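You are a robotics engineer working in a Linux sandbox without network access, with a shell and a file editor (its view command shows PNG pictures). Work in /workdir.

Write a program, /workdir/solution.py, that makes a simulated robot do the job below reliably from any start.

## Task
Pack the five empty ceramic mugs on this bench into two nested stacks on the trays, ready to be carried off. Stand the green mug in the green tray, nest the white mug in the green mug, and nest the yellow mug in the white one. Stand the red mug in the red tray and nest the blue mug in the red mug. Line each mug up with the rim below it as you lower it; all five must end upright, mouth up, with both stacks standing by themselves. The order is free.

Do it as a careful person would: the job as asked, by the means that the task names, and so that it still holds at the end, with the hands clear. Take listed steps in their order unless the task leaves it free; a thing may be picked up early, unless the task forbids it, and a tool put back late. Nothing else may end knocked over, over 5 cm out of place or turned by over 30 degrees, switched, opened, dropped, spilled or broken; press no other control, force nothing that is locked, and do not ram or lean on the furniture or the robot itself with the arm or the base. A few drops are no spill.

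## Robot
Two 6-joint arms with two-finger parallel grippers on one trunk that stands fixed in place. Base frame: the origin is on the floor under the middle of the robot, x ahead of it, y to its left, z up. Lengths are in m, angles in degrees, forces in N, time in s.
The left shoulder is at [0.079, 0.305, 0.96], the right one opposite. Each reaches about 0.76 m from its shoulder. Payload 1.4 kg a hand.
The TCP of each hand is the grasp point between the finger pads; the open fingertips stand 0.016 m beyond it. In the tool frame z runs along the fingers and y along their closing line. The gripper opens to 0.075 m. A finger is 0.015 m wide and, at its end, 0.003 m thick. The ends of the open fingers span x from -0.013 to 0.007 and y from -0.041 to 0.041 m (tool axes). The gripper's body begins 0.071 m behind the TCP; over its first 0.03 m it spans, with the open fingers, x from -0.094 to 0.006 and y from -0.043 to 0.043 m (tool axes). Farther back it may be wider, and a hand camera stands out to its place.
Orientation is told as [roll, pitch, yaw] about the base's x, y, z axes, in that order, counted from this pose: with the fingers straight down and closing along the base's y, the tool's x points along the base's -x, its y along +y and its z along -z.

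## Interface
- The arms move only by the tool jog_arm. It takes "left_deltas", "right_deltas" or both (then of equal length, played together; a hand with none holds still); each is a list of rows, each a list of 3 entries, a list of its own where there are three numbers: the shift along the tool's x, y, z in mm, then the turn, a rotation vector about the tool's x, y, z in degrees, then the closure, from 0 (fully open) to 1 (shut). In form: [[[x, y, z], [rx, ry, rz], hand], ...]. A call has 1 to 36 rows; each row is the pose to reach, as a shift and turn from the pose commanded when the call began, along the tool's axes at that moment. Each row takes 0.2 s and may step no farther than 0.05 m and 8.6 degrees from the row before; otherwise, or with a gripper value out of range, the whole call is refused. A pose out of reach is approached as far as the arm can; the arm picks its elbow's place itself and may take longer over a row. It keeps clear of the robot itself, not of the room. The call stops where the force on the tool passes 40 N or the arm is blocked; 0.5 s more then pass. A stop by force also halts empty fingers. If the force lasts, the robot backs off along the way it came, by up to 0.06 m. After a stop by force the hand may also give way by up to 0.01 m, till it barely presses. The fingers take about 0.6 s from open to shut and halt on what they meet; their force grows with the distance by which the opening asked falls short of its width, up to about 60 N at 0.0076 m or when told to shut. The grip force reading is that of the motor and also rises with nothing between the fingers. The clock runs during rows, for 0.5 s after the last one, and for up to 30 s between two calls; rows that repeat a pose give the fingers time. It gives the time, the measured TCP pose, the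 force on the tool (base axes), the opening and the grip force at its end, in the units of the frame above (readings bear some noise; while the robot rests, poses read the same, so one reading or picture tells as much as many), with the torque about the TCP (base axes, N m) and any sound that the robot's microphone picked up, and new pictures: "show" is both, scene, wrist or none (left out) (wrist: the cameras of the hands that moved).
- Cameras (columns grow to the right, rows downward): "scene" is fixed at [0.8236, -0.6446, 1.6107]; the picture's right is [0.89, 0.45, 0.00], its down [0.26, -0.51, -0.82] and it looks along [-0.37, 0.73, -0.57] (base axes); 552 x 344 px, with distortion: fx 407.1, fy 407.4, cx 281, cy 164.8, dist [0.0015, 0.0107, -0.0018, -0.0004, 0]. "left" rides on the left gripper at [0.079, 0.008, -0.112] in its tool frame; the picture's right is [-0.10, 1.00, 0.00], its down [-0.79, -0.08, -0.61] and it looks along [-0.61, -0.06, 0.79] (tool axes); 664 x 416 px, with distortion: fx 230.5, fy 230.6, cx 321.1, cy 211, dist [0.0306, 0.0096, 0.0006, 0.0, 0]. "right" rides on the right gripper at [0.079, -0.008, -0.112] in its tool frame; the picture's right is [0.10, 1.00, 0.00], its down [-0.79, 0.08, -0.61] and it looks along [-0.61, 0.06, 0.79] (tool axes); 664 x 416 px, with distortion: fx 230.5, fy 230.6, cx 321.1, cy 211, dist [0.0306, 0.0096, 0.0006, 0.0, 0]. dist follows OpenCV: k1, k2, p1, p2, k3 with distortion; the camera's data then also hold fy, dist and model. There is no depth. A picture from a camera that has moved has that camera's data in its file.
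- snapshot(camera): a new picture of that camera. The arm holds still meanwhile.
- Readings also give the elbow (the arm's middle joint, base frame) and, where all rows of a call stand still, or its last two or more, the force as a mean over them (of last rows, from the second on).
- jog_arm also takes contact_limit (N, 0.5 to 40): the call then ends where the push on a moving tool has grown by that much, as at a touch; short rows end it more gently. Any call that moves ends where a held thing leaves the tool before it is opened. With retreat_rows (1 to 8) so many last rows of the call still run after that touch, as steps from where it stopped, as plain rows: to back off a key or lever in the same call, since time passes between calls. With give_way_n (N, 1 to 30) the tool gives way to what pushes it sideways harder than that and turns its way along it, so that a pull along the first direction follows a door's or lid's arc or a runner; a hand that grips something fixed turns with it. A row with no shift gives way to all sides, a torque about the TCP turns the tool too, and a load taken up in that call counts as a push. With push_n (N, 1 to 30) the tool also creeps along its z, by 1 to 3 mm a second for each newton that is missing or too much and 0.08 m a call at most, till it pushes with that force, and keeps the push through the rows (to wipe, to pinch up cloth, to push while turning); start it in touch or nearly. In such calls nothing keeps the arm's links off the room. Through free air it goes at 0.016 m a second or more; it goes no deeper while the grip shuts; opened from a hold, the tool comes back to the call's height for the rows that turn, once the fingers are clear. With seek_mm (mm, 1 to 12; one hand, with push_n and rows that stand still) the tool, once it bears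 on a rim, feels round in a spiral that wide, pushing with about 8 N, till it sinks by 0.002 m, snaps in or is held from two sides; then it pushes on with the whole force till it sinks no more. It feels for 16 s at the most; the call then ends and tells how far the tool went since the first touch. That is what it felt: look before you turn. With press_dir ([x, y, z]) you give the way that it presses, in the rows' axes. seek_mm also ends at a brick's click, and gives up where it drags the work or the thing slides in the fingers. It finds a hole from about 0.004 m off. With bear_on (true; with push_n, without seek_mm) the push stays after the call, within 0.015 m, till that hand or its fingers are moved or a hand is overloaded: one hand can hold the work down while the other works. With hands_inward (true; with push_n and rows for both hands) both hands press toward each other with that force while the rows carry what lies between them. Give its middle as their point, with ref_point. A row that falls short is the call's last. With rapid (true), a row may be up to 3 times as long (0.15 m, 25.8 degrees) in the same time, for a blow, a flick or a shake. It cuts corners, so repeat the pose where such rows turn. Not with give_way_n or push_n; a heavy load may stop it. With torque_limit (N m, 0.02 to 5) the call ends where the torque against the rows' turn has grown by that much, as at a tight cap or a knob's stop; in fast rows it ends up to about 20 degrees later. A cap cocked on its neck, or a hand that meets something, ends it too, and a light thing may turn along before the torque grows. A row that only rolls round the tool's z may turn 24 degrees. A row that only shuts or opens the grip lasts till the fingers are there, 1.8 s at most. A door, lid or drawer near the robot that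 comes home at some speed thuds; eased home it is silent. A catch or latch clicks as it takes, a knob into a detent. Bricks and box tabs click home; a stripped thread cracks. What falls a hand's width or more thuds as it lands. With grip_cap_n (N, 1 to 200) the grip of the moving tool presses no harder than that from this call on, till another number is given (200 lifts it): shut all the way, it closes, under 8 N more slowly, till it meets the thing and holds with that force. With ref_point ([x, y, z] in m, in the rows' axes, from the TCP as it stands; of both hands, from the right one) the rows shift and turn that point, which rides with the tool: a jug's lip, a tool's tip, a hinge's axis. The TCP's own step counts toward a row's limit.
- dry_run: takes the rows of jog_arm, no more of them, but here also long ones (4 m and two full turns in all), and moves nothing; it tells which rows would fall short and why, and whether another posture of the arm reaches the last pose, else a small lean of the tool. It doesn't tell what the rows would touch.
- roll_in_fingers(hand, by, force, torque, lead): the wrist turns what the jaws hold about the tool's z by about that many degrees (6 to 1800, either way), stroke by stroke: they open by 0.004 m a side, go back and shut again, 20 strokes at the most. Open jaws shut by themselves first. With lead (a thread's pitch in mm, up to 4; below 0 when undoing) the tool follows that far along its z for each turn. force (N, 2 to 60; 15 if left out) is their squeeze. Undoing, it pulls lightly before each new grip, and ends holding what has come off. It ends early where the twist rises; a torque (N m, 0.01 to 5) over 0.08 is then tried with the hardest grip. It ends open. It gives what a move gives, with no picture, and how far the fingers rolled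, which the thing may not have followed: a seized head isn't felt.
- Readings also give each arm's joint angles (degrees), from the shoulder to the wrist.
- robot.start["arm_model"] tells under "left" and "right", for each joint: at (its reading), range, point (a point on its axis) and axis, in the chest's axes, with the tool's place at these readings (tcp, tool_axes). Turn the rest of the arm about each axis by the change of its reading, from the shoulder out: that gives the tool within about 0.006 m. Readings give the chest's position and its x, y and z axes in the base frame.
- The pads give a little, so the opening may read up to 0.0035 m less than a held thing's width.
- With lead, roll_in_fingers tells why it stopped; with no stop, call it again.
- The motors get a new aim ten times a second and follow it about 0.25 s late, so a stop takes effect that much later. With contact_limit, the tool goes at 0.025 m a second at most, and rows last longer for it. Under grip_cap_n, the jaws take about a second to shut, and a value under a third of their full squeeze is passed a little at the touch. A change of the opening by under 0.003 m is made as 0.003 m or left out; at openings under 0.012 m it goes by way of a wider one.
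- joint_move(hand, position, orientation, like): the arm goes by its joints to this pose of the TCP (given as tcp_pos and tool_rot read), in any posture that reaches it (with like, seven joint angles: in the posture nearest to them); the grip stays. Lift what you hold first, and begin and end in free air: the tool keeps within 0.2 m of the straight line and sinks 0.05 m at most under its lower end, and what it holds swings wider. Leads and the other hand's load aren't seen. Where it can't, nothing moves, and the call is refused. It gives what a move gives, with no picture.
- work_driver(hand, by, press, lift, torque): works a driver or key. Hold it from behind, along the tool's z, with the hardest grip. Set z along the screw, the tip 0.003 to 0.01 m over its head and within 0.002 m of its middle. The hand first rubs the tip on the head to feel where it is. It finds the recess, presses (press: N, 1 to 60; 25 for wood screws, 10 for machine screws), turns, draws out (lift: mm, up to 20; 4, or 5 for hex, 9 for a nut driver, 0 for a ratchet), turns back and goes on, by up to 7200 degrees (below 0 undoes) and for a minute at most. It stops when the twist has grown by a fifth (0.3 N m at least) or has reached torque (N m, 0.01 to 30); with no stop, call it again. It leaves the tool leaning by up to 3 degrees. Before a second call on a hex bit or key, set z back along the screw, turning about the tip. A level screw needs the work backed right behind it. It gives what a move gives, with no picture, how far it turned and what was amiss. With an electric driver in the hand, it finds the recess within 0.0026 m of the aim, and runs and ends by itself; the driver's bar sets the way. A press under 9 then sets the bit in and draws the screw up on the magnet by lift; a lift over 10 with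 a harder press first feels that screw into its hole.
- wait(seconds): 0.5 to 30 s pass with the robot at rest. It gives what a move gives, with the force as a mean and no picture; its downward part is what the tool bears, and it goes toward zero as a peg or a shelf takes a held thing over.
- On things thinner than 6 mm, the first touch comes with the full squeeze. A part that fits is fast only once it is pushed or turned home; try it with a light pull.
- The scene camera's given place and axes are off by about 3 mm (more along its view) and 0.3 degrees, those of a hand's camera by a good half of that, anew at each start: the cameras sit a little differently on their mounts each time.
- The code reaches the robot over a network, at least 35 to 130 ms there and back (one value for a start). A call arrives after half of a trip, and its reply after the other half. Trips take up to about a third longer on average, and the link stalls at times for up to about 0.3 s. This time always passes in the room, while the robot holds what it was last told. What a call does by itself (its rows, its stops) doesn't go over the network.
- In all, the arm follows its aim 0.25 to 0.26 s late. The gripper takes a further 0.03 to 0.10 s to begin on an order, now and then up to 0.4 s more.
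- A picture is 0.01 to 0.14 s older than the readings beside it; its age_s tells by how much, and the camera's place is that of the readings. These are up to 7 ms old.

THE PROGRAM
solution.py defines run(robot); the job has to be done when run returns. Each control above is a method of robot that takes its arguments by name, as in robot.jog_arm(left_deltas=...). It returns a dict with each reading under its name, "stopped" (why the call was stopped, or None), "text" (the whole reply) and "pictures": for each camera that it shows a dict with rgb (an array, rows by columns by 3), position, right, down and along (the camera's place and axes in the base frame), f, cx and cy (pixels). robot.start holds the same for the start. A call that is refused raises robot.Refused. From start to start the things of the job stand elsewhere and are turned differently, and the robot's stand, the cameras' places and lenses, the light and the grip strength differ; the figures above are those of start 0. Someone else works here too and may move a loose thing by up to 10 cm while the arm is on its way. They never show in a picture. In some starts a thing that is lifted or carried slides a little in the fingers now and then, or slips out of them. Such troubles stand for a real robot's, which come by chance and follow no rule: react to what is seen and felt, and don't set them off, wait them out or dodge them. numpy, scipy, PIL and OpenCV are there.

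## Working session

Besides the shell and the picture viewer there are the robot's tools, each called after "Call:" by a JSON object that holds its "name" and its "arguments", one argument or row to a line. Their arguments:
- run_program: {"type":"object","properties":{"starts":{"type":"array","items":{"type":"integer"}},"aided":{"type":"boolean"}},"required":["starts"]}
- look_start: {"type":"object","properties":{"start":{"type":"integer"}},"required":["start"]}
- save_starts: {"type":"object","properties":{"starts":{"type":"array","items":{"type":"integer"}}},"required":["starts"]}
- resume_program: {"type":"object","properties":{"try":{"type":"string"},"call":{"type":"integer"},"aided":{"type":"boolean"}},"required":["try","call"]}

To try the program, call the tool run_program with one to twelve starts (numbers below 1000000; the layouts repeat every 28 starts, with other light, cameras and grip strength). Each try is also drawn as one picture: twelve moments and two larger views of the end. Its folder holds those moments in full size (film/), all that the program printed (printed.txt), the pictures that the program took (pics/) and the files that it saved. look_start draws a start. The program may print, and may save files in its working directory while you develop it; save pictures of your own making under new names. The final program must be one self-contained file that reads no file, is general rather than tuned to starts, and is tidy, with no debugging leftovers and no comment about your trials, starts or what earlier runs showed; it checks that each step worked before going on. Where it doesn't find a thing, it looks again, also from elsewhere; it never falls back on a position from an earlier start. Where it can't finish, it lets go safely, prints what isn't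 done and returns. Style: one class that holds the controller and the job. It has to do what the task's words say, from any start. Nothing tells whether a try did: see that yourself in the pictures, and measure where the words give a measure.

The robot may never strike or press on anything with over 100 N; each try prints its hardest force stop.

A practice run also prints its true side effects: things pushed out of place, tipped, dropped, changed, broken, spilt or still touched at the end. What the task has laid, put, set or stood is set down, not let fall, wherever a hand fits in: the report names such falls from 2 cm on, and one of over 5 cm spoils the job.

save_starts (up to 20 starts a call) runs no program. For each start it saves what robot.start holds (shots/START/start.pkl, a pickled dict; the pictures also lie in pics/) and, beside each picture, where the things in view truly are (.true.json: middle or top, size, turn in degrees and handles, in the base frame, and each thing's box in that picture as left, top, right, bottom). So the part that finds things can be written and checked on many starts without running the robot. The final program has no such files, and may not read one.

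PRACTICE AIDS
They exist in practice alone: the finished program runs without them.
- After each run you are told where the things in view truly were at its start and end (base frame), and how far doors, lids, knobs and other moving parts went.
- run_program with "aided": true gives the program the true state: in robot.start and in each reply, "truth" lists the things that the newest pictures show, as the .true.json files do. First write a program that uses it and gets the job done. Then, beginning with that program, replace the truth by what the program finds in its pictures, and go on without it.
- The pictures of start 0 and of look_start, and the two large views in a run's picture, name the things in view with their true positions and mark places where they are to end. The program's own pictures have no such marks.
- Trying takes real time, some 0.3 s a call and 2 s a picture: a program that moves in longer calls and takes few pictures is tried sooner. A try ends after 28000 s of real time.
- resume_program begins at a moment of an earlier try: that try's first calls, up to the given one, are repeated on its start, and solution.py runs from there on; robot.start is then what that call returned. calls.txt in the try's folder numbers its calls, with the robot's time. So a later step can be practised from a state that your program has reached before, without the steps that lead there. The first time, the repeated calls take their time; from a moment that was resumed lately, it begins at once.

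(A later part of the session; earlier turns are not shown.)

View /workdir/dev/s.png

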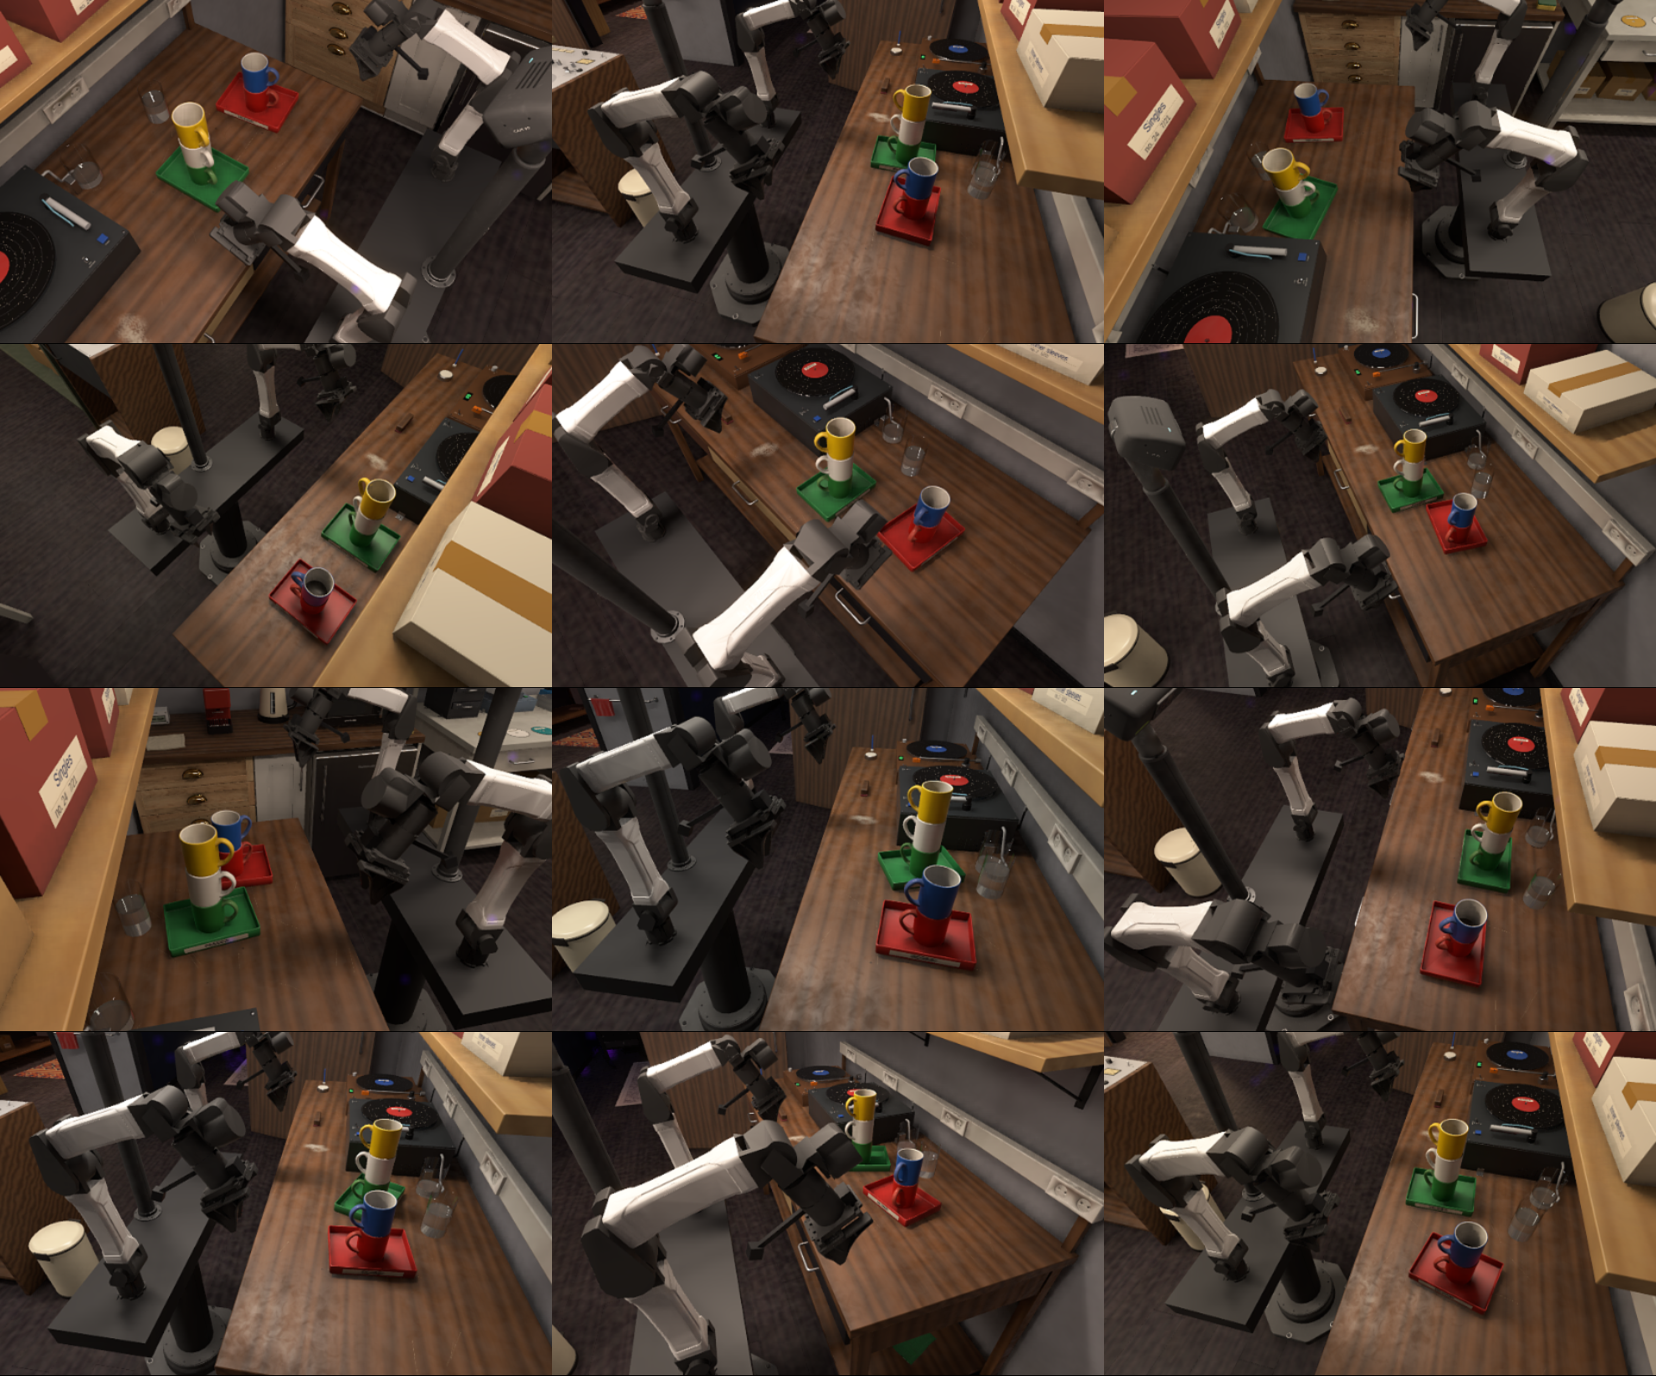

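View /workdir/runs/046_start178/film.png

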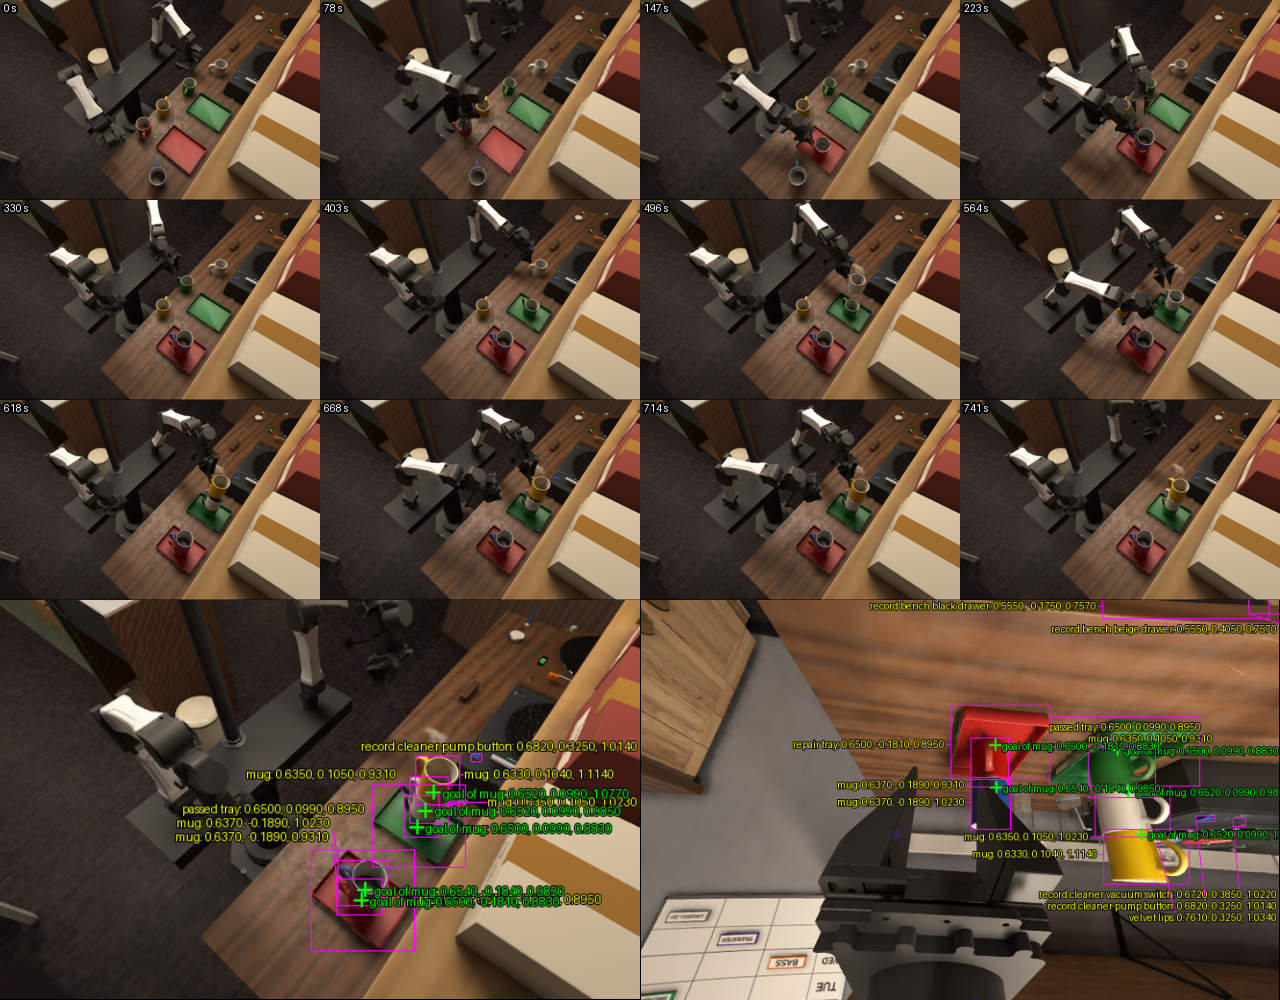

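Call:
{"name": "run_program", "arguments": {
  "starts": [187,188,189,190,191,192,193,195,196,197,198,199]
}}

```text
start 187: the program ran to its end; ended at 572 s after 273 calls; force stops 0; side effects: none; picture: runs/047_start187/film.png
truly, at the start (base frame, m): mug middle [0.449, 0.2, 0.927], turned -87.0 degrees; passed tray top [0.667, 0.201, 0.883], turned 133.0 degrees; mug middle [0.455, 0.475, 0.927], turned -157.0 degrees; mug middle [0.442, 0.056, 0.927], turned -142.0 degrees; mug middle [0.452, -0.11, 0.927], turned 87.0 degrees; repair tray top [0.65, -0.062, 0.883], turned 166.0 degrees; mug middle [0.628, -0.255, 0.927], turned -137.0 degrees; passed tray middle [0.667, 0.201, 0.895], turned 133.0 degrees; record bench black drawer middle [0.555, 0.025, 0.757], slid to 0.0 (shut 0.0, open 0.34); record bench beige drawer middle [0.555, 0.605, 0.757], slid to 0.0 (shut 0.0, open 0.34); repair tray middle [0.65, -0.062, 0.895], turned 166.0 degrees
truly, at the end (base frame, m): mug middle [0.66, 0.206, 0.931], turned 171.0 degrees; passed tray top [0.667, 0.201, 0.883], turned 133.0 degrees; mug middle [0.659, 0.205, 1.022], turned 171.0 degrees; mug middle [0.656, 0.204, 1.114], turned 173.0 degrees; mug middle [0.64, -0.066, 0.931], turned -159.0 degrees; repair tray top [0.65, -0.062, 0.883], turned 166.0 degrees; mug middle [0.641, -0.067, 1.023], turned -154.0 degrees; passed tray middle [0.667, 0.201, 0.895], turned 133.0 degrees; record cleaner pump button middle [0.682, 0.525, 1.014], slid to -0.0 (shut 0.0, open 0.003); record cleaner vacuum switch middle [0.672, 0.585, 1.022], turned to -0.0 degrees (shut 0.0, open 50.0); repair tray middle [0.65, -0.062, 0.895], turned 166.0 degrees
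truly, parts that move: record bench black drawer slides from 0 (shut) to 340 (open) mm: 0 at the start, 0 to 0 on the way, 0 at the end; record bench beige drawer slides from 0 (shut) to 340 (open) mm: 0 at the start, 0 to 0 on the way, 0 at the end; record cleaner pump button slides from 0 (shut) to 3 (open) mm: -0 at the start, -0 to -0 on the way, -0 at the end; record cleaner vacuum switch turns from 0 (shut) to 50 (open) degrees: -0 at the start, -0 to -0 on the way, -0 at the end; suction wand turns from 0 (shut) to 85 (open) degrees: 0 at the start, 0 to 0 on the way, 0 at the end; velvet lips slides from 0 (shut) to 5 (open) mm: -0 at the start, -0 to -0 on the way, -0 at the end
Both stacks stand.

start 188: the program ran to its end; ended at 797 s after 225 calls; force stops 0; side effects: mug0 tipped; mug0 was dropped, not set down; picture: runs/047_start188/film.png
truly, at the start (base frame, m): mug middle [0.44, 0.075, 0.927], turned 170.0 degrees; passed tray top [0.64, 0.047, 0.883], turned -6.0 degrees; mug middle [0.495, 0.318, 0.927], turned 126.0 degrees; mug middle [0.474, -0.105, 0.927], turned 0.0 degrees; mug middle [0.426, -0.268, 0.927], turned -90.0 degrees; repair tray top [0.72, -0.24, 0.883], turned -160.0 degrees; mug middle [0.545, -0.435, 0.927], turned 72.0 degrees; record bench beige drawer middle [0.555, 0.305, 0.757], slid to 0.0 (shut 0.0, open 0.34); record bench black drawer middle [0.555, -0.275, 0.757], slid to 0.0 (shut 0.0, open 0.34); velvet brush middle [0.507, 0.605, 0.896], turned -90.0 degrees; record cleaner pump button middle [0.682, 0.225, 1.014], slid to -0.0 (shut 0.0, open 0.003); passed tray middle [0.64, 0.047, 0.895], turned -6.0 degrees; repair tray middle [0.72, -0.24, 0.895], turned -160.0 degrees
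truly, at the end (base frame, m): mug middle [0.625, 0.049, 0.931], turned 158.0 degrees; passed tray top [0.64, 0.047, 0.883], turned -6.0 degrees; mug middle [0.625, 0.049, 1.023], turned 157.0 degrees; mug middle [0.626, 0.048, 1.116], turned 157.0 degrees; repair tray top [0.72, -0.24, 0.883], turned -160.0 degrees; mug middle [0.545, -0.435, 0.927], turned 72.0 degrees; record cleaner vacuum switch middle [0.672, 0.285, 1.022], turned to -0.0 degrees (shut 0.0, open 50.0); record cleaner pump button middle [0.682, 0.225, 1.014], slid to -0.0 (shut 0.0, open 0.003); passed tray middle [0.64, 0.047, 0.895], turned -6.0 degrees; record bench black drawer middle [0.555, -0.275, 0.757], slid to -0.0 (shut 0.0, open 0.34); velvet lips middle [0.761, 0.225, 1.034], slid to -0.0 (shut 0.0, open 0.005)
truly, parts that move: record bench beige drawer slides from 0 (shut) to 340 (open) mm: 0 at the start, 0 to 0 on the way, 0 at the end; record bench black drawer slides from 0 (shut) to 340 (open) mm: 0 at the start, 0 to 0 on the way, -0 at the end; record cleaner pump button slides from 0 (shut) to 3 (open) mm: -0 at the start, -0 to -0 on the way, -0 at the end; velvet lips slides from 0 (shut) to 5 (open) mm: -0 at the start, -0 to -0 on the way, -0 at the end; record cleaner vacuum switch turns from 0 (shut) to 50 (open) degrees: -0 at the start, -0 to -0 on the way, -0 at the end; record cleaner motor switch turns from 0 (shut) to 50 (open) degrees: -0 at the start, -0 to -0 on the way, -0 at the end; suction wand turns from 0 (shut) to 85 (open) degrees: 0 at the start, 0 to 0 on the way, 0 at the end; record cleaner platter turns from 0 (shut) to 360 (open) degrees: 0 at the start, 0 to 0 on the way, 0 at the end
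Setback with the red mug: it has slipped out of the fingers
Not in place: red mug, blue mug

start 189: the program ran to its end; ended at 671 s after 323 calls; force stops 0; side effects: none; picture: runs/047_start189/film.png
truly, at the start (base frame, m): mug middle [0.45, 0.12, 0.927], turned -94.0 degrees; passed tray top [0.613, 0.201, 0.884], turned 94.0 degrees; mug middle [0.526, 0.439, 0.927], turned 122.0 degrees; mug middle [0.478, 0.001, 0.927], turned 0.0 degrees; mug middle [0.403, -0.168, 0.927], turned -109.0 degrees; repair tray top [0.705, -0.118, 0.883], turned -98.0 degrees; mug middle [0.543, -0.35, 0.927], turned 19.0 degrees; record bench beige drawer middle [0.505, 0.455, 0.757], slid to 0.0 (shut 0.0, open 0.34); record bench black drawer middle [0.505, -0.125, 0.757], slid to 0.0 (shut 0.0, open 0.34); passed tray middle [0.613, 0.201, 0.896], turned 94.0 degrees; record cleaner pump button middle [0.632, 0.375, 1.014], slid to -0.0 (shut 0.0, open 0.003); record cleaner vacuum switch middle [0.622, 0.435, 1.022], turned to -0.0 degrees (shut 0.0, open 50.0); velvet lips middle [0.711, 0.375, 1.034], slid to -0.0 (shut 0.0, open 0.005); repair tray middle [0.705, -0.118, 0.895], turned -98.0 degrees
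truly, at the end (base frame, m): mug middle [0.603, 0.212, 0.933], turned 138.0 degrees; passed tray top [0.613, 0.201, 0.884], turned 94.0 degrees; mug middle [0.599, 0.203, 1.025], turned 169.0 degrees; mug middle [0.602, 0.201, 1.115], turned 169.0 degrees; mug middle [0.701, -0.124, 0.931], turned -140.0 degrees; repair tray top [0.705, -0.118, 0.883], turned -98.0 degrees; mug middle [0.697, -0.117, 1.023], turned -165.0 degrees; record cleaner pump button middle [0.632, 0.375, 1.014], slid to -0.0 (shut 0.0, open 0.003); record cleaner vacuum switch middle [0.622, 0.435, 1.022], turned to -0.0 degrees (shut 0.0, open 50.0); passed tray middle [0.613, 0.201, 0.896], turned 94.0 degrees; velvet lips middle [0.711, 0.375, 1.034], slid to -0.0 (shut 0.0, open 0.005); suction wand middle [0.75, 0.376, 1.043], turned to 0.0 degrees (shut 0.0, open 85.0); record bench beige drawer middle [0.505, 0.455, 0.757], slid to 0.0 (shut 0.0, open 0.34); record bench black drawer middle [0.505, -0.125, 0.757], slid to 0.0 (shut 0.0, open 0.34)
truly, parts that move: record bench beige drawer slides from 0 (shut) to 340 (open) mm: 0 at the start, 0 to 0 on the way, 0 at the end; record bench black drawer slides from 0 (shut) to 340 (open) mm: 0 at the start, 0 to 0 on the way, 0 at the end; record cleaner pump button slides from 0 (shut) to 3 (open) mm: -0 at the start, -0 to -0 on the way, -0 at the end; record cleaner vacuum switch turns from 0 (shut) to 50 (open) degrees: -0 at the start, -0 to -0 on the way, -0 at the end; velvet lips slides from 0 (shut) to 5 (open) mm: -0 at the start, -0 to -0 on the way, -0 at the end; suction wand turns from 0 (shut) to 85 (open) degrees: 0 at the start, 0 to 0 on the way, 0 at the end; record cleaner platter turns from 0 (shut) to 360 (open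) degrees: 0 at the start, 0 to 0 on the way, 0 at the end; record cleaner motor switch turns from 0 (shut) to 50 (open) degrees: -0 at the start, -0 to -0 on the way, -0 at the end
Both stacks stand.

start 190: the program ran to its end; ended at 654 s after 303 calls; force stops 0; side effects: none; picture: runs/047_start190/film.png
truly, at the start (base frame, m): mug middle [0.483, 0.307, 0.927], turned -111.0 degrees; passed tray top [0.722, 0.223, 0.883], turned 173.0 degrees; mug middle [0.453, 0.577, 0.927], turned 151.0 degrees; mug middle [0.528, 0.156, 0.927], turned 0.0 degrees; mug middle [0.462, -0.012, 0.927], turned 117.0 degrees; repair tray top [0.633, -0.016, 0.883], turned 87.0 degrees; mug middle [0.685, -0.263, 0.927], turned -30.0 degrees; record bench beige drawer middle [0.555, 0.505, 0.757], slid to 0.0 (shut 0.0, open 0.34); record bench black drawer middle [0.555, -0.075, 0.757], slid to 0.0 (shut 0.0, open 0.34); record cleaner pump button middle [0.682, 0.425, 1.014], slid to -0.0 (shut 0.0, open 0.003); passed tray middle [0.722, 0.223, 0.895], turned 173.0 degrees; repair tray middle [0.633, -0.016, 0.895], turned 87.0 degrees
truly, at the end (base frame, m): mug middle [0.713, 0.23, 0.931], turned 173.0 degrees; passed tray top [0.722, 0.223, 0.883], turned 173.0 degrees; mug middle [0.711, 0.229, 1.022], turned 174.0 degrees; mug middle [0.707, 0.227, 1.114], turned 174.0 degrees; mug middle [0.626, -0.023, 0.931], turned -139.0 degrees; repair tray top [0.633, -0.016, 0.883], turned 87.0 degrees; mug middle [0.624, -0.02, 1.023], turned -150.0 degrees; record cleaner pump button middle [0.682, 0.425, 1.014], slid to -0.0 (shut 0.0, open 0.003); record cleaner vacuum switch middle [0.672, 0.485, 1.022], turned to -0.0 degrees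 (shut 0.0, open 50.0); velvet lips middle [0.761, 0.425, 1.034], slid to -0.0 (shut 0.0, open 0.005); passed tray middle [0.722, 0.223, 0.895], turned 173.0 degrees
truly, parts that move: record bench beige drawer slides from 0 (shut) to 340 (open) mm: 0 at the start, 0 to 0 on the way, 0 at the end; record bench black drawer slides from 0 (shut) to 340 (open) mm: 0 at the start, 0 to 0 on the way, 0 at the end; record cleaner pump button slides from 0 (shut) to 3 (open) mm: -0 at the start, -0 to -0 on the way, -0 at the end; record cleaner vacuum switch turns from 0 (shut) to 50 (open) degrees: -0 at the start, -0 to -0 on the way, -0 at the end; velvet lips slides from 0 (shut) to 5 (open) mm: -0 at the start, -0 to -0 on the way, -0 at the end; suction wand turns from 0 (shut) to 85 (open) degrees: 0 at the start, 0 to 0 on the way, 0 at the end; record cleaner platter turns from 0 (shut) to 360 (open) degrees: 0 at the start, 0 to 0 on the way, 0 at the end; record cleaner motor switch turns from 0 (shut) to 50 (open) degrees: -0 at the start, -0 to -0 on the way, -0 at the end
Both stacks stand.

start 191: the program ran to its end; ended at 764 s after 313 calls; force stops 0; side effects: none; picture: runs/047_start191/film.png
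truly, at the start (base frame, m): mug middle [0.476, 0.104, 0.927], turned -34.0 degrees; passed tray top [0.71, 0.034, 0.883], turned 74.0 degrees; mug middle [0.466, 0.223, 0.927], turned -2.0 degrees; mug middle [0.464, -0.064, 0.927], turned -96.0 degrees; mug middle [0.508, -0.229, 0.927], turned 166.0 degrees; repair tray top [0.732, -0.228, 0.883], turned 4.0 degrees; mug middle [0.509, -0.373, 0.927], turned 9.0 degrees; record bench beige drawer middle [0.555, 0.505, 0.757], slid to 0.0 (shut 0.0, open 0.34); record bench black drawer middle [0.555, -0.075, 0.757], slid to 0.0 (shut 0.0, open 0.34); repair tray middle [0.732, -0.228, 0.895], turned 4.0 degrees
truly, at the end (base frame, m): mug middle [0.697, 0.044, 0.931], turned 156.0 degrees; passed tray top [0.71, 0.034, 0.883], turned 74.0 degrees; mug middle [0.697, 0.043, 1.023], turned 157.0 degrees; mug middle [0.697, 0.043, 1.115], turned 157.0 degrees; mug middle [0.723, -0.231, 0.931], turned -175.0 degrees; repair tray top [0.732, -0.228, 0.883], turned 4.0 degrees; mug middle [0.723, -0.232, 1.023], turned -173.0 degrees; record cleaner pump button middle [0.682, 0.425, 1.014], slid to -0.0 (shut 0.0, open 0.003); record cleaner vacuum switch middle [0.672, 0.485, 1.022], turned to -0.0 degrees (shut 0.0, open 50.0); velvet lips middle [0.761, 0.425, 1.034], slid to -0.0 (shut 0.0, open 0.005)
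truly, parts that move: record bench beige drawer slides from 0 (shut) to 340 (open) mm: 0 at the start, 0 to 0 on the way, 0 at the end; record bench black drawer slides from 0 (shut) to 340 (open) mm: 0 at the start, 0 to 0 on the way, 0 at the end; record cleaner pump button slides from 0 (shut) to 3 (open) mm: -0 at the start, -0 to -0 on the way, -0 at the end; record cleaner vacuum switch turns from 0 (shut) to 50 (open) degrees: -0 at the start, -0 to -0 on the way, -0 at the end; velvet lips slides from 0 (shut) to 5 (open) mm: -0 at the start, -0 to -0 on the way, -0 at the end; suction wand turns from 0 (shut) to 85 (open) degrees: 0 at the start, 0 to 0 on the way, 0 at the end
Both stacks stand.

start 192: the program ran to its end; ended at 566 s after 268 calls; force stops 0; side effects: none; picture: runs/047_start192/film.png
truly, at the start (base frame, m): mug middle [0.456, 0.128, 0.927], turned 90.0 degrees; passed tray top [0.636, 0.167, 0.883], turned -3.0 degrees; mug middle [0.482, 0.436, 0.927], turned -71.0 degrees; mug middle [0.444, -0.004, 0.927], turned 89.0 degrees; mug middle [0.48, -0.178, 0.927], turned -82.0 degrees; repair tray top [0.679, -0.124, 0.883], turned -128.0 degrees; mug middle [0.456, -0.33, 0.927], turned 101.0 degrees; record bench beige drawer middle [0.555, 0.405, 0.757], slid to 0.0 (shut 0.0, open 0.34); record bench black drawer middle [0.555, -0.175, 0.757], slid to 0.0 (shut 0.0, open 0.34); passed tray middle [0.636, 0.167, 0.895], turned -3.0 degrees; record cleaner pump button middle [0.682, 0.325, 1.014], slid to -0.0 (shut 0.0, open 0.003); repair tray middle [0.679, -0.124, 0.895], turned -128.0 degrees
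truly, at the end (base frame, m): mug middle [0.627, 0.175, 0.931], turned 166.0 degrees; passed tray top [0.636, 0.167, 0.883], turned -3.0 degrees; mug middle [0.626, 0.175, 1.023], turned 166.0 degrees; mug middle [0.625, 0.174, 1.114], turned 165.0 degrees; mug middle [0.666, -0.127, 0.931], turned -165.0 degrees; repair tray top [0.679, -0.124, 0.883], turned -128.0 degrees; mug middle [0.667, -0.127, 1.023], turned -165.0 degrees; record cleaner vacuum switch middle [0.672, 0.385, 1.022], turned to -0.0 degrees (shut 0.0, open 50.0); record cleaner pump button middle [0.682, 0.325, 1.014], slid to -0.0 (shut 0.0, open 0.003); passed tray middle [0.636, 0.167, 0.895], turned -3.0 degrees; repair tray middle [0.679, -0.124, 0.895], turned -128.0 degrees; record bench black drawer middle [0.555, -0.175, 0.757], slid to 0.0 (shut 0.0, open 0.34); record bench beige drawer middle [0.555, 0.405, 0.757], slid to 0.0 (shut 0.0, open 0.34)
truly, parts that move: record bench beige drawer slides from 0 (shut) to 340 (open) mm: 0 at the start, 0 to 0 on the way, 0 at the end; record bench black drawer slides from 0 (shut) to 340 (open) mm: 0 at the start, 0 to 0 on the way, 0 at the end; record cleaner pump button slides from 0 (shut) to 3 (open) mm: -0 at the start, -0 to -0 on the way, -0 at the end; record cleaner vacuum switch turns from 0 (shut) to 50 (open) degrees: -0 at the start, -0 to -0 on the way, -0 at the end; velvet lips slides from 0 (shut) to 5 (open) mm: -0 at the start, -0 to -0 on the way, -0 at the end; suction wand turns from 0 (shut) to 85 (open) degrees: 0 at the start, 0 to 0 on the way, 0 at the end; record cleaner platter turns from 0 (shut) to 360 (open) degrees: 0 at the start, 0 to 0 on the way, 0 at the end; cue lever turns from 0 (shut) to 50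 (open) degrees: -0 at the start, -0 to -0 on the way, -0 at the end
Both stacks stand.

start 193: the program ran to its end; ended at 665 s after 299 calls; force stops 0; side effects: none; picture: runs/047_start193/film.png
truly, at the start (base frame, m): mug middle [0.408, 0.136, 0.927], turned 129.0 degrees; passed tray top [0.6, 0.143, 0.884], turned 0.0 degrees; mug middle [0.529, 0.453, 0.927], turned 120.0 degrees; mug middle [0.478, 0.003, 0.927], turned 0.0 degrees; mug middle [0.429, -0.125, 0.927], turned 78.0 degrees; repair tray top [0.676, -0.135, 0.883], turned 93.0 degrees; mug middle [0.587, -0.374, 0.927], turned -17.0 degrees; record bench beige drawer middle [0.505, 0.355, 0.757], slid to 0.0 (shut 0.0, open 0.34); record bench black drawer middle [0.505, -0.225, 0.757], slid to 0.0 (shut 0.0, open 0.34); passed tray middle [0.6, 0.143, 0.896], turned 0.0 degrees; record cleaner pump button middle [0.632, 0.275, 1.014], slid to -0.0 (shut 0.0, open 0.003); velvet brush middle [0.457, 0.655, 0.896], turned -90.0 degrees; repair tray middle [0.676, -0.135, 0.895], turned 93.0 degrees
truly, at the end (base frame, m): mug middle [0.586, 0.143, 0.933], turned 163.0 degrees; passed tray top [0.6, 0.143, 0.884], turned 0.0 degrees; mug middle [0.586, 0.141, 1.024], turned 165.0 degrees; mug middle [0.586, 0.142, 1.115], turned 161.0 degrees; mug middle [0.668, -0.144, 0.931], turned -135.0 degrees; repair tray top [0.676, -0.135, 0.883], turned 93.0 degrees; mug middle [0.663, -0.136, 1.023], turned -164.0 degrees; record cleaner vacuum switch middle [0.622, 0.335, 1.022], turned to -0.0 degrees (shut 0.0, open 50.0); record cleaner pump button middle [0.632, 0.275, 1.014], slid to -0.0 (shut 0.0, open 0.003); passed tray middle [0.6, 0.143, 0.896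], turned 0.0 degrees; record bench beige drawer middle [0.505, 0.355, 0.757], slid to 0.0 (shut 0.0, open 0.34); record bench black drawer middle [0.505, -0.225, 0.757], slid to 0.0 (shut 0.0, open 0.34); suction wand middle [0.75, 0.276, 1.043], turned to 0.0 degrees (shut 0.0, open 85.0); record cleaner motor switch middle [0.622, 0.605, 1.022], turned to -0.0 degrees (shut 0.0, open 50.0); repair tray middle [0.676, -0.135, 0.895], turned 93.0 degrees; velvet brush middle [0.457, 0.655, 0.896], turned -90.0 degrees
truly, parts that move: record bench beige drawer slides from 0 (shut) to 340 (open) mm: 0 at the start, 0 to 0 on the way, 0 at the end; record bench black drawer slides from 0 (shut) to 340 (open) mm: 0 at the start, 0 to 0 on the way, 0 at the end; record cleaner pump button slides from 0 (shut) to 3 (open) mm: -0 at the start, -0 to -0 on the way, -0 at the end; suction wand turns from 0 (shut) to 85 (open) degrees: 0 at the start, 0 to 0 on the way, 0 at the end; record cleaner vacuum switch turns from 0 (shut) to 50 (open) degrees: -0 at the start, -0 to -0 on the way, -0 at the end; record cleaner motor switch turns from 0 (shut) to 50 (open) degrees: -0 at the start, -0 to -0 on the way, -0 at the end; velvet lips slides from 0 (shut) to 5 (open) mm: -0 at the start, -0 to -0 on the way, -0 at the end; record cleaner platter turns from 0 (shut) to 360 (open) degrees: 0 at the start, 0 to 0 on the way, 0 at the end
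Both stacks stand.

start 195: the program ran to its end; ended at 768 s after 366 calls; force stops 0; side effects: none; picture: runs/047_start195/film.png
truly, at the start (base frame, m): mug middle [0.452, 0.17, 0.927], turned -178.0 degrees; passed tray top [0.749, 0.281, 0.883], turned 9.0 degrees; mug middle [0.514, 0.434, 0.927], turned 47.0 degrees; mug middle [0.459, -0.058, 0.927], turned -77.0 degrees; mug middle [0.446, -0.221, 0.927], turned -73.0 degrees; repair tray top [0.669, -0.099, 0.883], turned -178.0 degrees; mug middle [0.609, -0.278, 0.927], turned 92.0 degrees; record bench black drawer middle [0.555, 0.025, 0.757], slid to 0.0 (shut 0.0, open 0.34); record bench beige drawer middle [0.555, 0.605, 0.757], slid to 0.0 (shut 0.0, open 0.34); repair tray middle [0.669, -0.099, 0.895], turned -178.0 degrees; passed tray middle [0.749, 0.281, 0.895], turned 9.0 degrees
truly, at the end (base frame, m): mug middle [0.724, 0.281, 0.931], turned -180.0 degrees; passed tray top [0.749, 0.281, 0.883], turned 9.0 degrees; mug middle [0.723, 0.281, 1.022], turned 179.0 degrees; mug middle [0.721, 0.28, 1.114], turned 179.0 degrees; mug middle [0.656, -0.103, 0.931], turned -161.0 degrees; repair tray top [0.669, -0.099, 0.883], turned -178.0 degrees; mug middle [0.656, -0.102, 1.023], turned -165.0 degrees; record cleaner pump button middle [0.682, 0.525, 1.014], slid to -0.0 (shut 0.0, open 0.003); record cleaner vacuum switch middle [0.672, 0.585, 1.022], turned to -0.0 degrees (shut 0.0, open 50.0); repair tray middle [0.669, -0.099, 0.895], turned -178.0 degrees
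truly, parts that move: record bench black drawer slides from 0 (shut) to 340 (open) mm: 0 at the start, 0 to 0 on the way, 0 at the end; record bench beige drawer slides from 0 (shut) to 340 (open) mm: 0 at the start, 0 to 0 on the way, 0 at the end; record cleaner pump button slides from 0 (shut) to 3 (open) mm: -0 at the start, -0 to -0 on the way, -0 at the end; record cleaner vacuum switch turns from 0 (shut) to 50 (open) degrees: -0 at the start, -0 to -0 on the way, -0 at the end; velvet lips slides from 0 (shut) to 5 (open) mm: -0 at the start, -0 to -0 on the way, -0 at the end; suction wand turns from 0 (shut) to 85 (open) degrees: 0 at the start, 0 to 0 on the way, 0 at the end
Both stacks stand.

start 196: the program ran to its end; ended at 898 s after 372 calls; force stops 0; side effects: none; picture: runs/047_start196/film.png
truly, at the start (base frame, m): mug middle [0.44, 0.273, 0.927], turned -4.0 degrees; passed tray top [0.682, 0.371, 0.883], turned -22.0 degrees; mug middle [0.452, 0.528, 0.927], turned 114.0 degrees; mug middle [0.514, 0.151, 0.927], turned 154.0 degrees; mug middle [0.458, -0.044, 0.927], turned 53.0 degrees; repair tray top [0.745, 0.04, 0.883], turned -7.0 degrees; mug middle [0.665, -0.141, 0.927], turned 86.0 degrees; record bench beige drawer middle [0.555, 0.605, 0.757], slid to 0.0 (shut 0.0, open 0.34); passed tray middle [0.682, 0.371, 0.895], turned -22.0 degrees; record bench black drawer middle [0.555, 0.025, 0.757], slid to 0.0 (shut 0.0, open 0.34); record cleaner pump button middle [0.682, 0.525, 1.014], slid to -0.0 (shut 0.0, open 0.003)
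truly, at the end (base frame, m): mug middle [0.667, 0.37, 0.931], turned -175.0 degrees; passed tray top [0.682, 0.371, 0.883], turned -22.0 degrees; mug middle [0.666, 0.37, 1.022], turned -173.0 degrees; mug middle [0.664, 0.37, 1.114], turned -174.0 degrees; mug middle [0.712, 0.022, 0.931], turned -154.0 degrees; repair tray top [0.745, 0.04, 0.883], turned -7.0 degrees; mug middle [0.712, 0.022, 1.023], turned -153.0 degrees; passed tray middle [0.682, 0.371, 0.895], turned -22.0 degrees; record cleaner pump button middle [0.682, 0.525, 1.014], slid to -0.0 (shut 0.0, open 0.003); record cleaner vacuum switch middle [0.672, 0.585, 1.022], turned to -0.0 degrees (shut 0.0, open 50.0)
truly, parts that move: record bench beige drawer slides from 0 (shut) to 340 (open) mm: 0 at the start, 0 to 0 on the way, 0 at the end; record bench black drawer slides from 0 (shut) to 340 (open) mm: 0 at the start, 0 to 0 on the way, 0 at the end; record cleaner pump button slides from 0 (shut) to 3 (open) mm: -0 at the start, -0 to -0 on the way, -0 at the end; record cleaner vacuum switch turns from 0 (shut) to 50 (open) degrees: -0 at the start, -0 to -0 on the way, -0 at the end; velvet lips slides from 0 (shut) to 5 (open) mm: -0 at the start, -0 to -0 on the way, -0 at the end; suction wand turns from 0 (shut) to 85 (open) degrees: 0 at the start, 0 to 0 on the way, 0 at the end; record cleaner platter turns from 0 (shut) to 360 (open) degrees: 0 at the start, 0 to 0 on the way, 0 at the end
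Setback with the blue mug: it has slipped out of the fingers
Both stacks stand.

start 197: the program ran to its end; ended at 1158 s after 538 calls; force stops 0; side effects: none; picture: runs/047_start197/film.png
truly, at the start (base frame, m): mug middle [0.463, 0.326, 0.927], turned 110.0 degrees; passed tray top [0.65, 0.192, 0.884], turned 0.0 degrees; mug middle [0.491, 0.467, 0.927], turned -13.0 degrees; mug middle [0.528, 0.052, 0.927], turned 0.0 degrees; mug middle [0.458, -0.215, 0.927], turned 6.0 degrees; repair tray top [0.67, -0.12, 0.883], turned -2.0 degrees; mug middle [0.65, -0.282, 0.927], turned -93.0 degrees; velvet brush middle [0.507, 0.705, 0.896], turned -90.0 degrees; record bench black drawer middle [0.555, -0.175, 0.757], slid to 0.0 (shut 0.0, open 0.34); record bench beige drawer middle [0.555, 0.405, 0.757], slid to 0.0 (shut 0.0, open 0.34); repair tray middle [0.67, -0.12, 0.895], turned -2.0 degrees
truly, at the end (base frame, m): mug middle [0.637, 0.196, 0.933], turned 170.0 degrees; passed tray top [0.649, 0.192, 0.884], turned 0.0 degrees; mug middle [0.637, 0.195, 1.024], turned 171.0 degrees; mug middle [0.638, 0.193, 1.116], turned 170.0 degrees; mug middle [0.653, -0.124, 0.931], turned -163.0 degrees; repair tray top [0.67, -0.12, 0.883], turned -2.0 degrees; mug middle [0.654, -0.124, 1.023], turned -162.0 degrees; record cleaner vacuum switch middle [0.672, 0.385, 1.022], turned to -0.0 degrees (shut 0.0, open 50.0); record cleaner pump button middle [0.682, 0.325, 1.014], slid to -0.0 (shut 0.0, open 0.003); passed tray middle [0.649, 0.192, 0.896], turned 0.0 degrees; record bench beige drawer middle [0.555, 0.405, 0.757], slid to 0.0 (shut 0.0, open 0.34); repair tray middle [0.67, -0.12, 0.895], turned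 -2.0 degrees; record bench black drawer middle [0.555, -0.175, 0.757], slid to 0.0 (shut 0.0, open 0.34)
truly, parts that move: record bench black drawer slides from 0 (shut) to 340 (open) mm: 0 at the start, 0 to 0 on the way, 0 at the end; record bench beige drawer slides from 0 (shut) to 340 (open) mm: 0 at the start, 0 to 0 on the way, 0 at the end; record cleaner pump button slides from 0 (shut) to 3 (open) mm: -0 at the start, -0 to -0 on the way, -0 at the end; record cleaner vacuum switch turns from 0 (shut) to 50 (open) degrees: -0 at the start, -0 to -0 on the way, -0 at the end; velvet lips slides from 0 (shut) to 5 (open) mm: -0 at the start, -0 to -0 on the way, -0 at the end; suction wand turns from 0 (shut) to 85 (open) degrees: 0 at the start, 0 to 0 on the way, 0 at the end; record cleaner platter turns from 0 (shut) to 360 (open) degrees: 0 at the start, 0 to 0 on the way, 0 at the end; record cleaner motor switch turns from 0 (shut) to 50 (open) degrees: -0 at the start, -0 to -0 on the way, -0 at the end
Setback with the yellow mug: the white mug has left its place
Setback in putting the yellow mug aside: stopped in row 6 (left hand): the arm was blocked; the commanded pose is now the measured one
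Setback in putting the yellow mug aside: stopped in row 32 (left hand): the arm was blocked; the commanded pose is now the measured one
Setback in putting the yellow mug aside: stopped in row 15 (left hand): the arm was blocked; the commanded pose is now the measured one
Setback with the hands: stopped in row 3 (left hand): the arm was blocked; the commanded pose is now the measured one
Setback in putting the yellow mug aside: stopped in row 8 (left hand): the arm was blocked; the commanded pose is now the measured one
Both stacks stand.

start 198: the program ran to its end; ended at 814 s after 331 calls; force stops 0; side effects: none; picture: runs/047_start198/film.png
truly, at the start (base frame, m): mug middle [0.541, 0.065, 0.927], turned -65.0 degrees; passed tray top [0.806, 0.082, 0.883], turned 0.0 degrees; mug middle [0.615, 0.248, 0.927], turned -6.0 degrees; mug middle [0.617, -0.096, 0.927], turned -175.0 degrees; mug middle [0.533, -0.242, 0.927], turned 103.0 degrees; repair tray top [0.732, -0.253, 0.883], turned 178.0 degrees; mug middle [0.568, -0.467, 0.927], turned 163.0 degrees; record bench beige drawer middle [0.655, 0.405, 0.757], slid to 0.0 (shut 0.0, open 0.34); record bench black drawer middle [0.655, -0.175, 0.757], slid to 0.0 (shut 0.0, open 0.34); repair tray middle [0.732, -0.253, 0.895], turned 178.0 degrees; record cleaner pump button middle [0.782, 0.325, 1.014], slid to -0.0 (shut 0.0, open 0.003)
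truly, at the end (base frame, m): mug middle [0.761, 0.104, 0.931], turned 162.0 degrees; passed tray top [0.806, 0.082, 0.883], turned 0.0 degrees; mug middle [0.761, 0.104, 1.023], turned 164.0 degrees; mug middle [0.76, 0.103, 1.114], turned 165.0 degrees; mug middle [0.719, -0.256, 0.931], turned -176.0 degrees; repair tray top [0.732, -0.253, 0.883], turned 178.0 degrees; mug middle [0.719, -0.256, 1.023], turned -175.0 degrees; record cleaner vacuum switch middle [0.772, 0.385, 1.022], turned to -0.0 degrees (shut 0.0, open 50.0); record cleaner pump button middle [0.782, 0.325, 1.014], slid to -0.0 (shut 0.0, open 0.003)
truly, parts that move: record bench beige drawer slides from 0 (shut) to 340 (open) mm: 0 at the start, 0 to 0 on the way, 0 at the end; record bench black drawer slides from 0 (shut) to 340 (open) mm: 0 at the start, 0 to 0 on the way, 0 at the end; record cleaner pump button slides from 0 (shut) to 3 (open) mm: -0 at the start, -0 to -0 on the way, -0 at the end; record cleaner vacuum switch turns from 0 (shut) to 50 (open) degrees: -0 at the start, -0 to -0 on the way, -0 at the end; velvet lips slides from 0 (shut) to 5 (open) mm: -0 at the start, -0 to -0 on the way, -0 at the end; suction wand turns from 0 (shut) to 85 (open) degrees: 0 at the start, 0 to 0 on the way, 0 at the end; record cleaner platter turns from 0 (shut) to 360 (open) degrees: 0 at the start, 0 to 0 on the way, 0 at the end
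Both stacks stand.

start 199: the program ran to its end; ended at 674 s after 305 calls; force stops 0; side effects: none; picture: runs/047_start199/film.png
truly, at the start (base frame, m): mug middle [0.399, 0.224, 0.927], turned 23.0 degrees; passed tray top [0.699, 0.223, 0.883], turned -96.0 degrees; mug middle [0.507, 0.368, 0.927], turned -53.0 degrees; mug middle [0.437, 0.099, 0.927], turned 18.0 degrees; mug middle [0.474, -0.046, 0.927], turned -73.0 degrees; repair tray top [0.701, -0.036, 0.883], turned 20.0 degrees; mug middle [0.508, -0.218, 0.927], turned 93.0 degrees; record bench beige drawer middle [0.505, 0.655, 0.757], slid to 0.0 (shut 0.0, open 0.34); record bench black drawer middle [0.505, 0.075, 0.757], slid to 0.0 (shut 0.0, open 0.34); record cleaner pump button middle [0.632, 0.575, 1.014], slid to -0.0 (shut 0.0, open 0.003); passed tray middle [0.699, 0.223, 0.895], turned -96.0 degrees
truly, at the end (base frame, m): mug middle [0.688, 0.223, 0.931], turned 176.0 degrees; passed tray top [0.699, 0.223, 0.883], turned -97.0 degrees; mug middle [0.688, 0.224, 1.023], turned 174.0 degrees; mug middle [0.687, 0.226, 1.114], turned 174.0 degrees; mug middle [0.689, -0.039, 0.931], turned -163.0 degrees; repair tray top [0.701, -0.036, 0.883], turned 20.0 degrees; mug middle [0.689, -0.04, 1.023], turned -159.0 degrees; record cleaner pump button middle [0.632, 0.575, 1.014], slid to -0.0 (shut 0.0, open 0.003); passed tray middle [0.699, 0.223, 0.895], turned -97.0 degrees; record cleaner vacuum switch middle [0.622, 0.635, 1.022], turned to -0.0 degrees (shut 0.0, open 50.0)
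truly, parts that move: record bench beige drawer slides from 0 (shut) to 340 (open) mm: 0 at the start, 0 to 0 on the way, 0 at the end; record bench black drawer slides from 0 (shut) to 340 (open) mm: 0 at the start, 0 to 0 on the way, 0 at the end; record cleaner pump button slides from 0 (shut) to 3 (open) mm: -0 at the start, -0 to -0 on the way, -0 at the end; record cleaner vacuum switch turns from 0 (shut) to 50 (open) degrees: -0 at the start, -0 to -0 on the way, -0 at the end; velvet lips slides from 0 (shut) to 5 (open) mm: -0 at the start, -0 to -0 on the way, -0 at the end; suction wand turns from 0 (shut) to 85 (open) degrees: 0 at the start, 0 to 0 on the way, 0 at the end
Both stacks stand.
```

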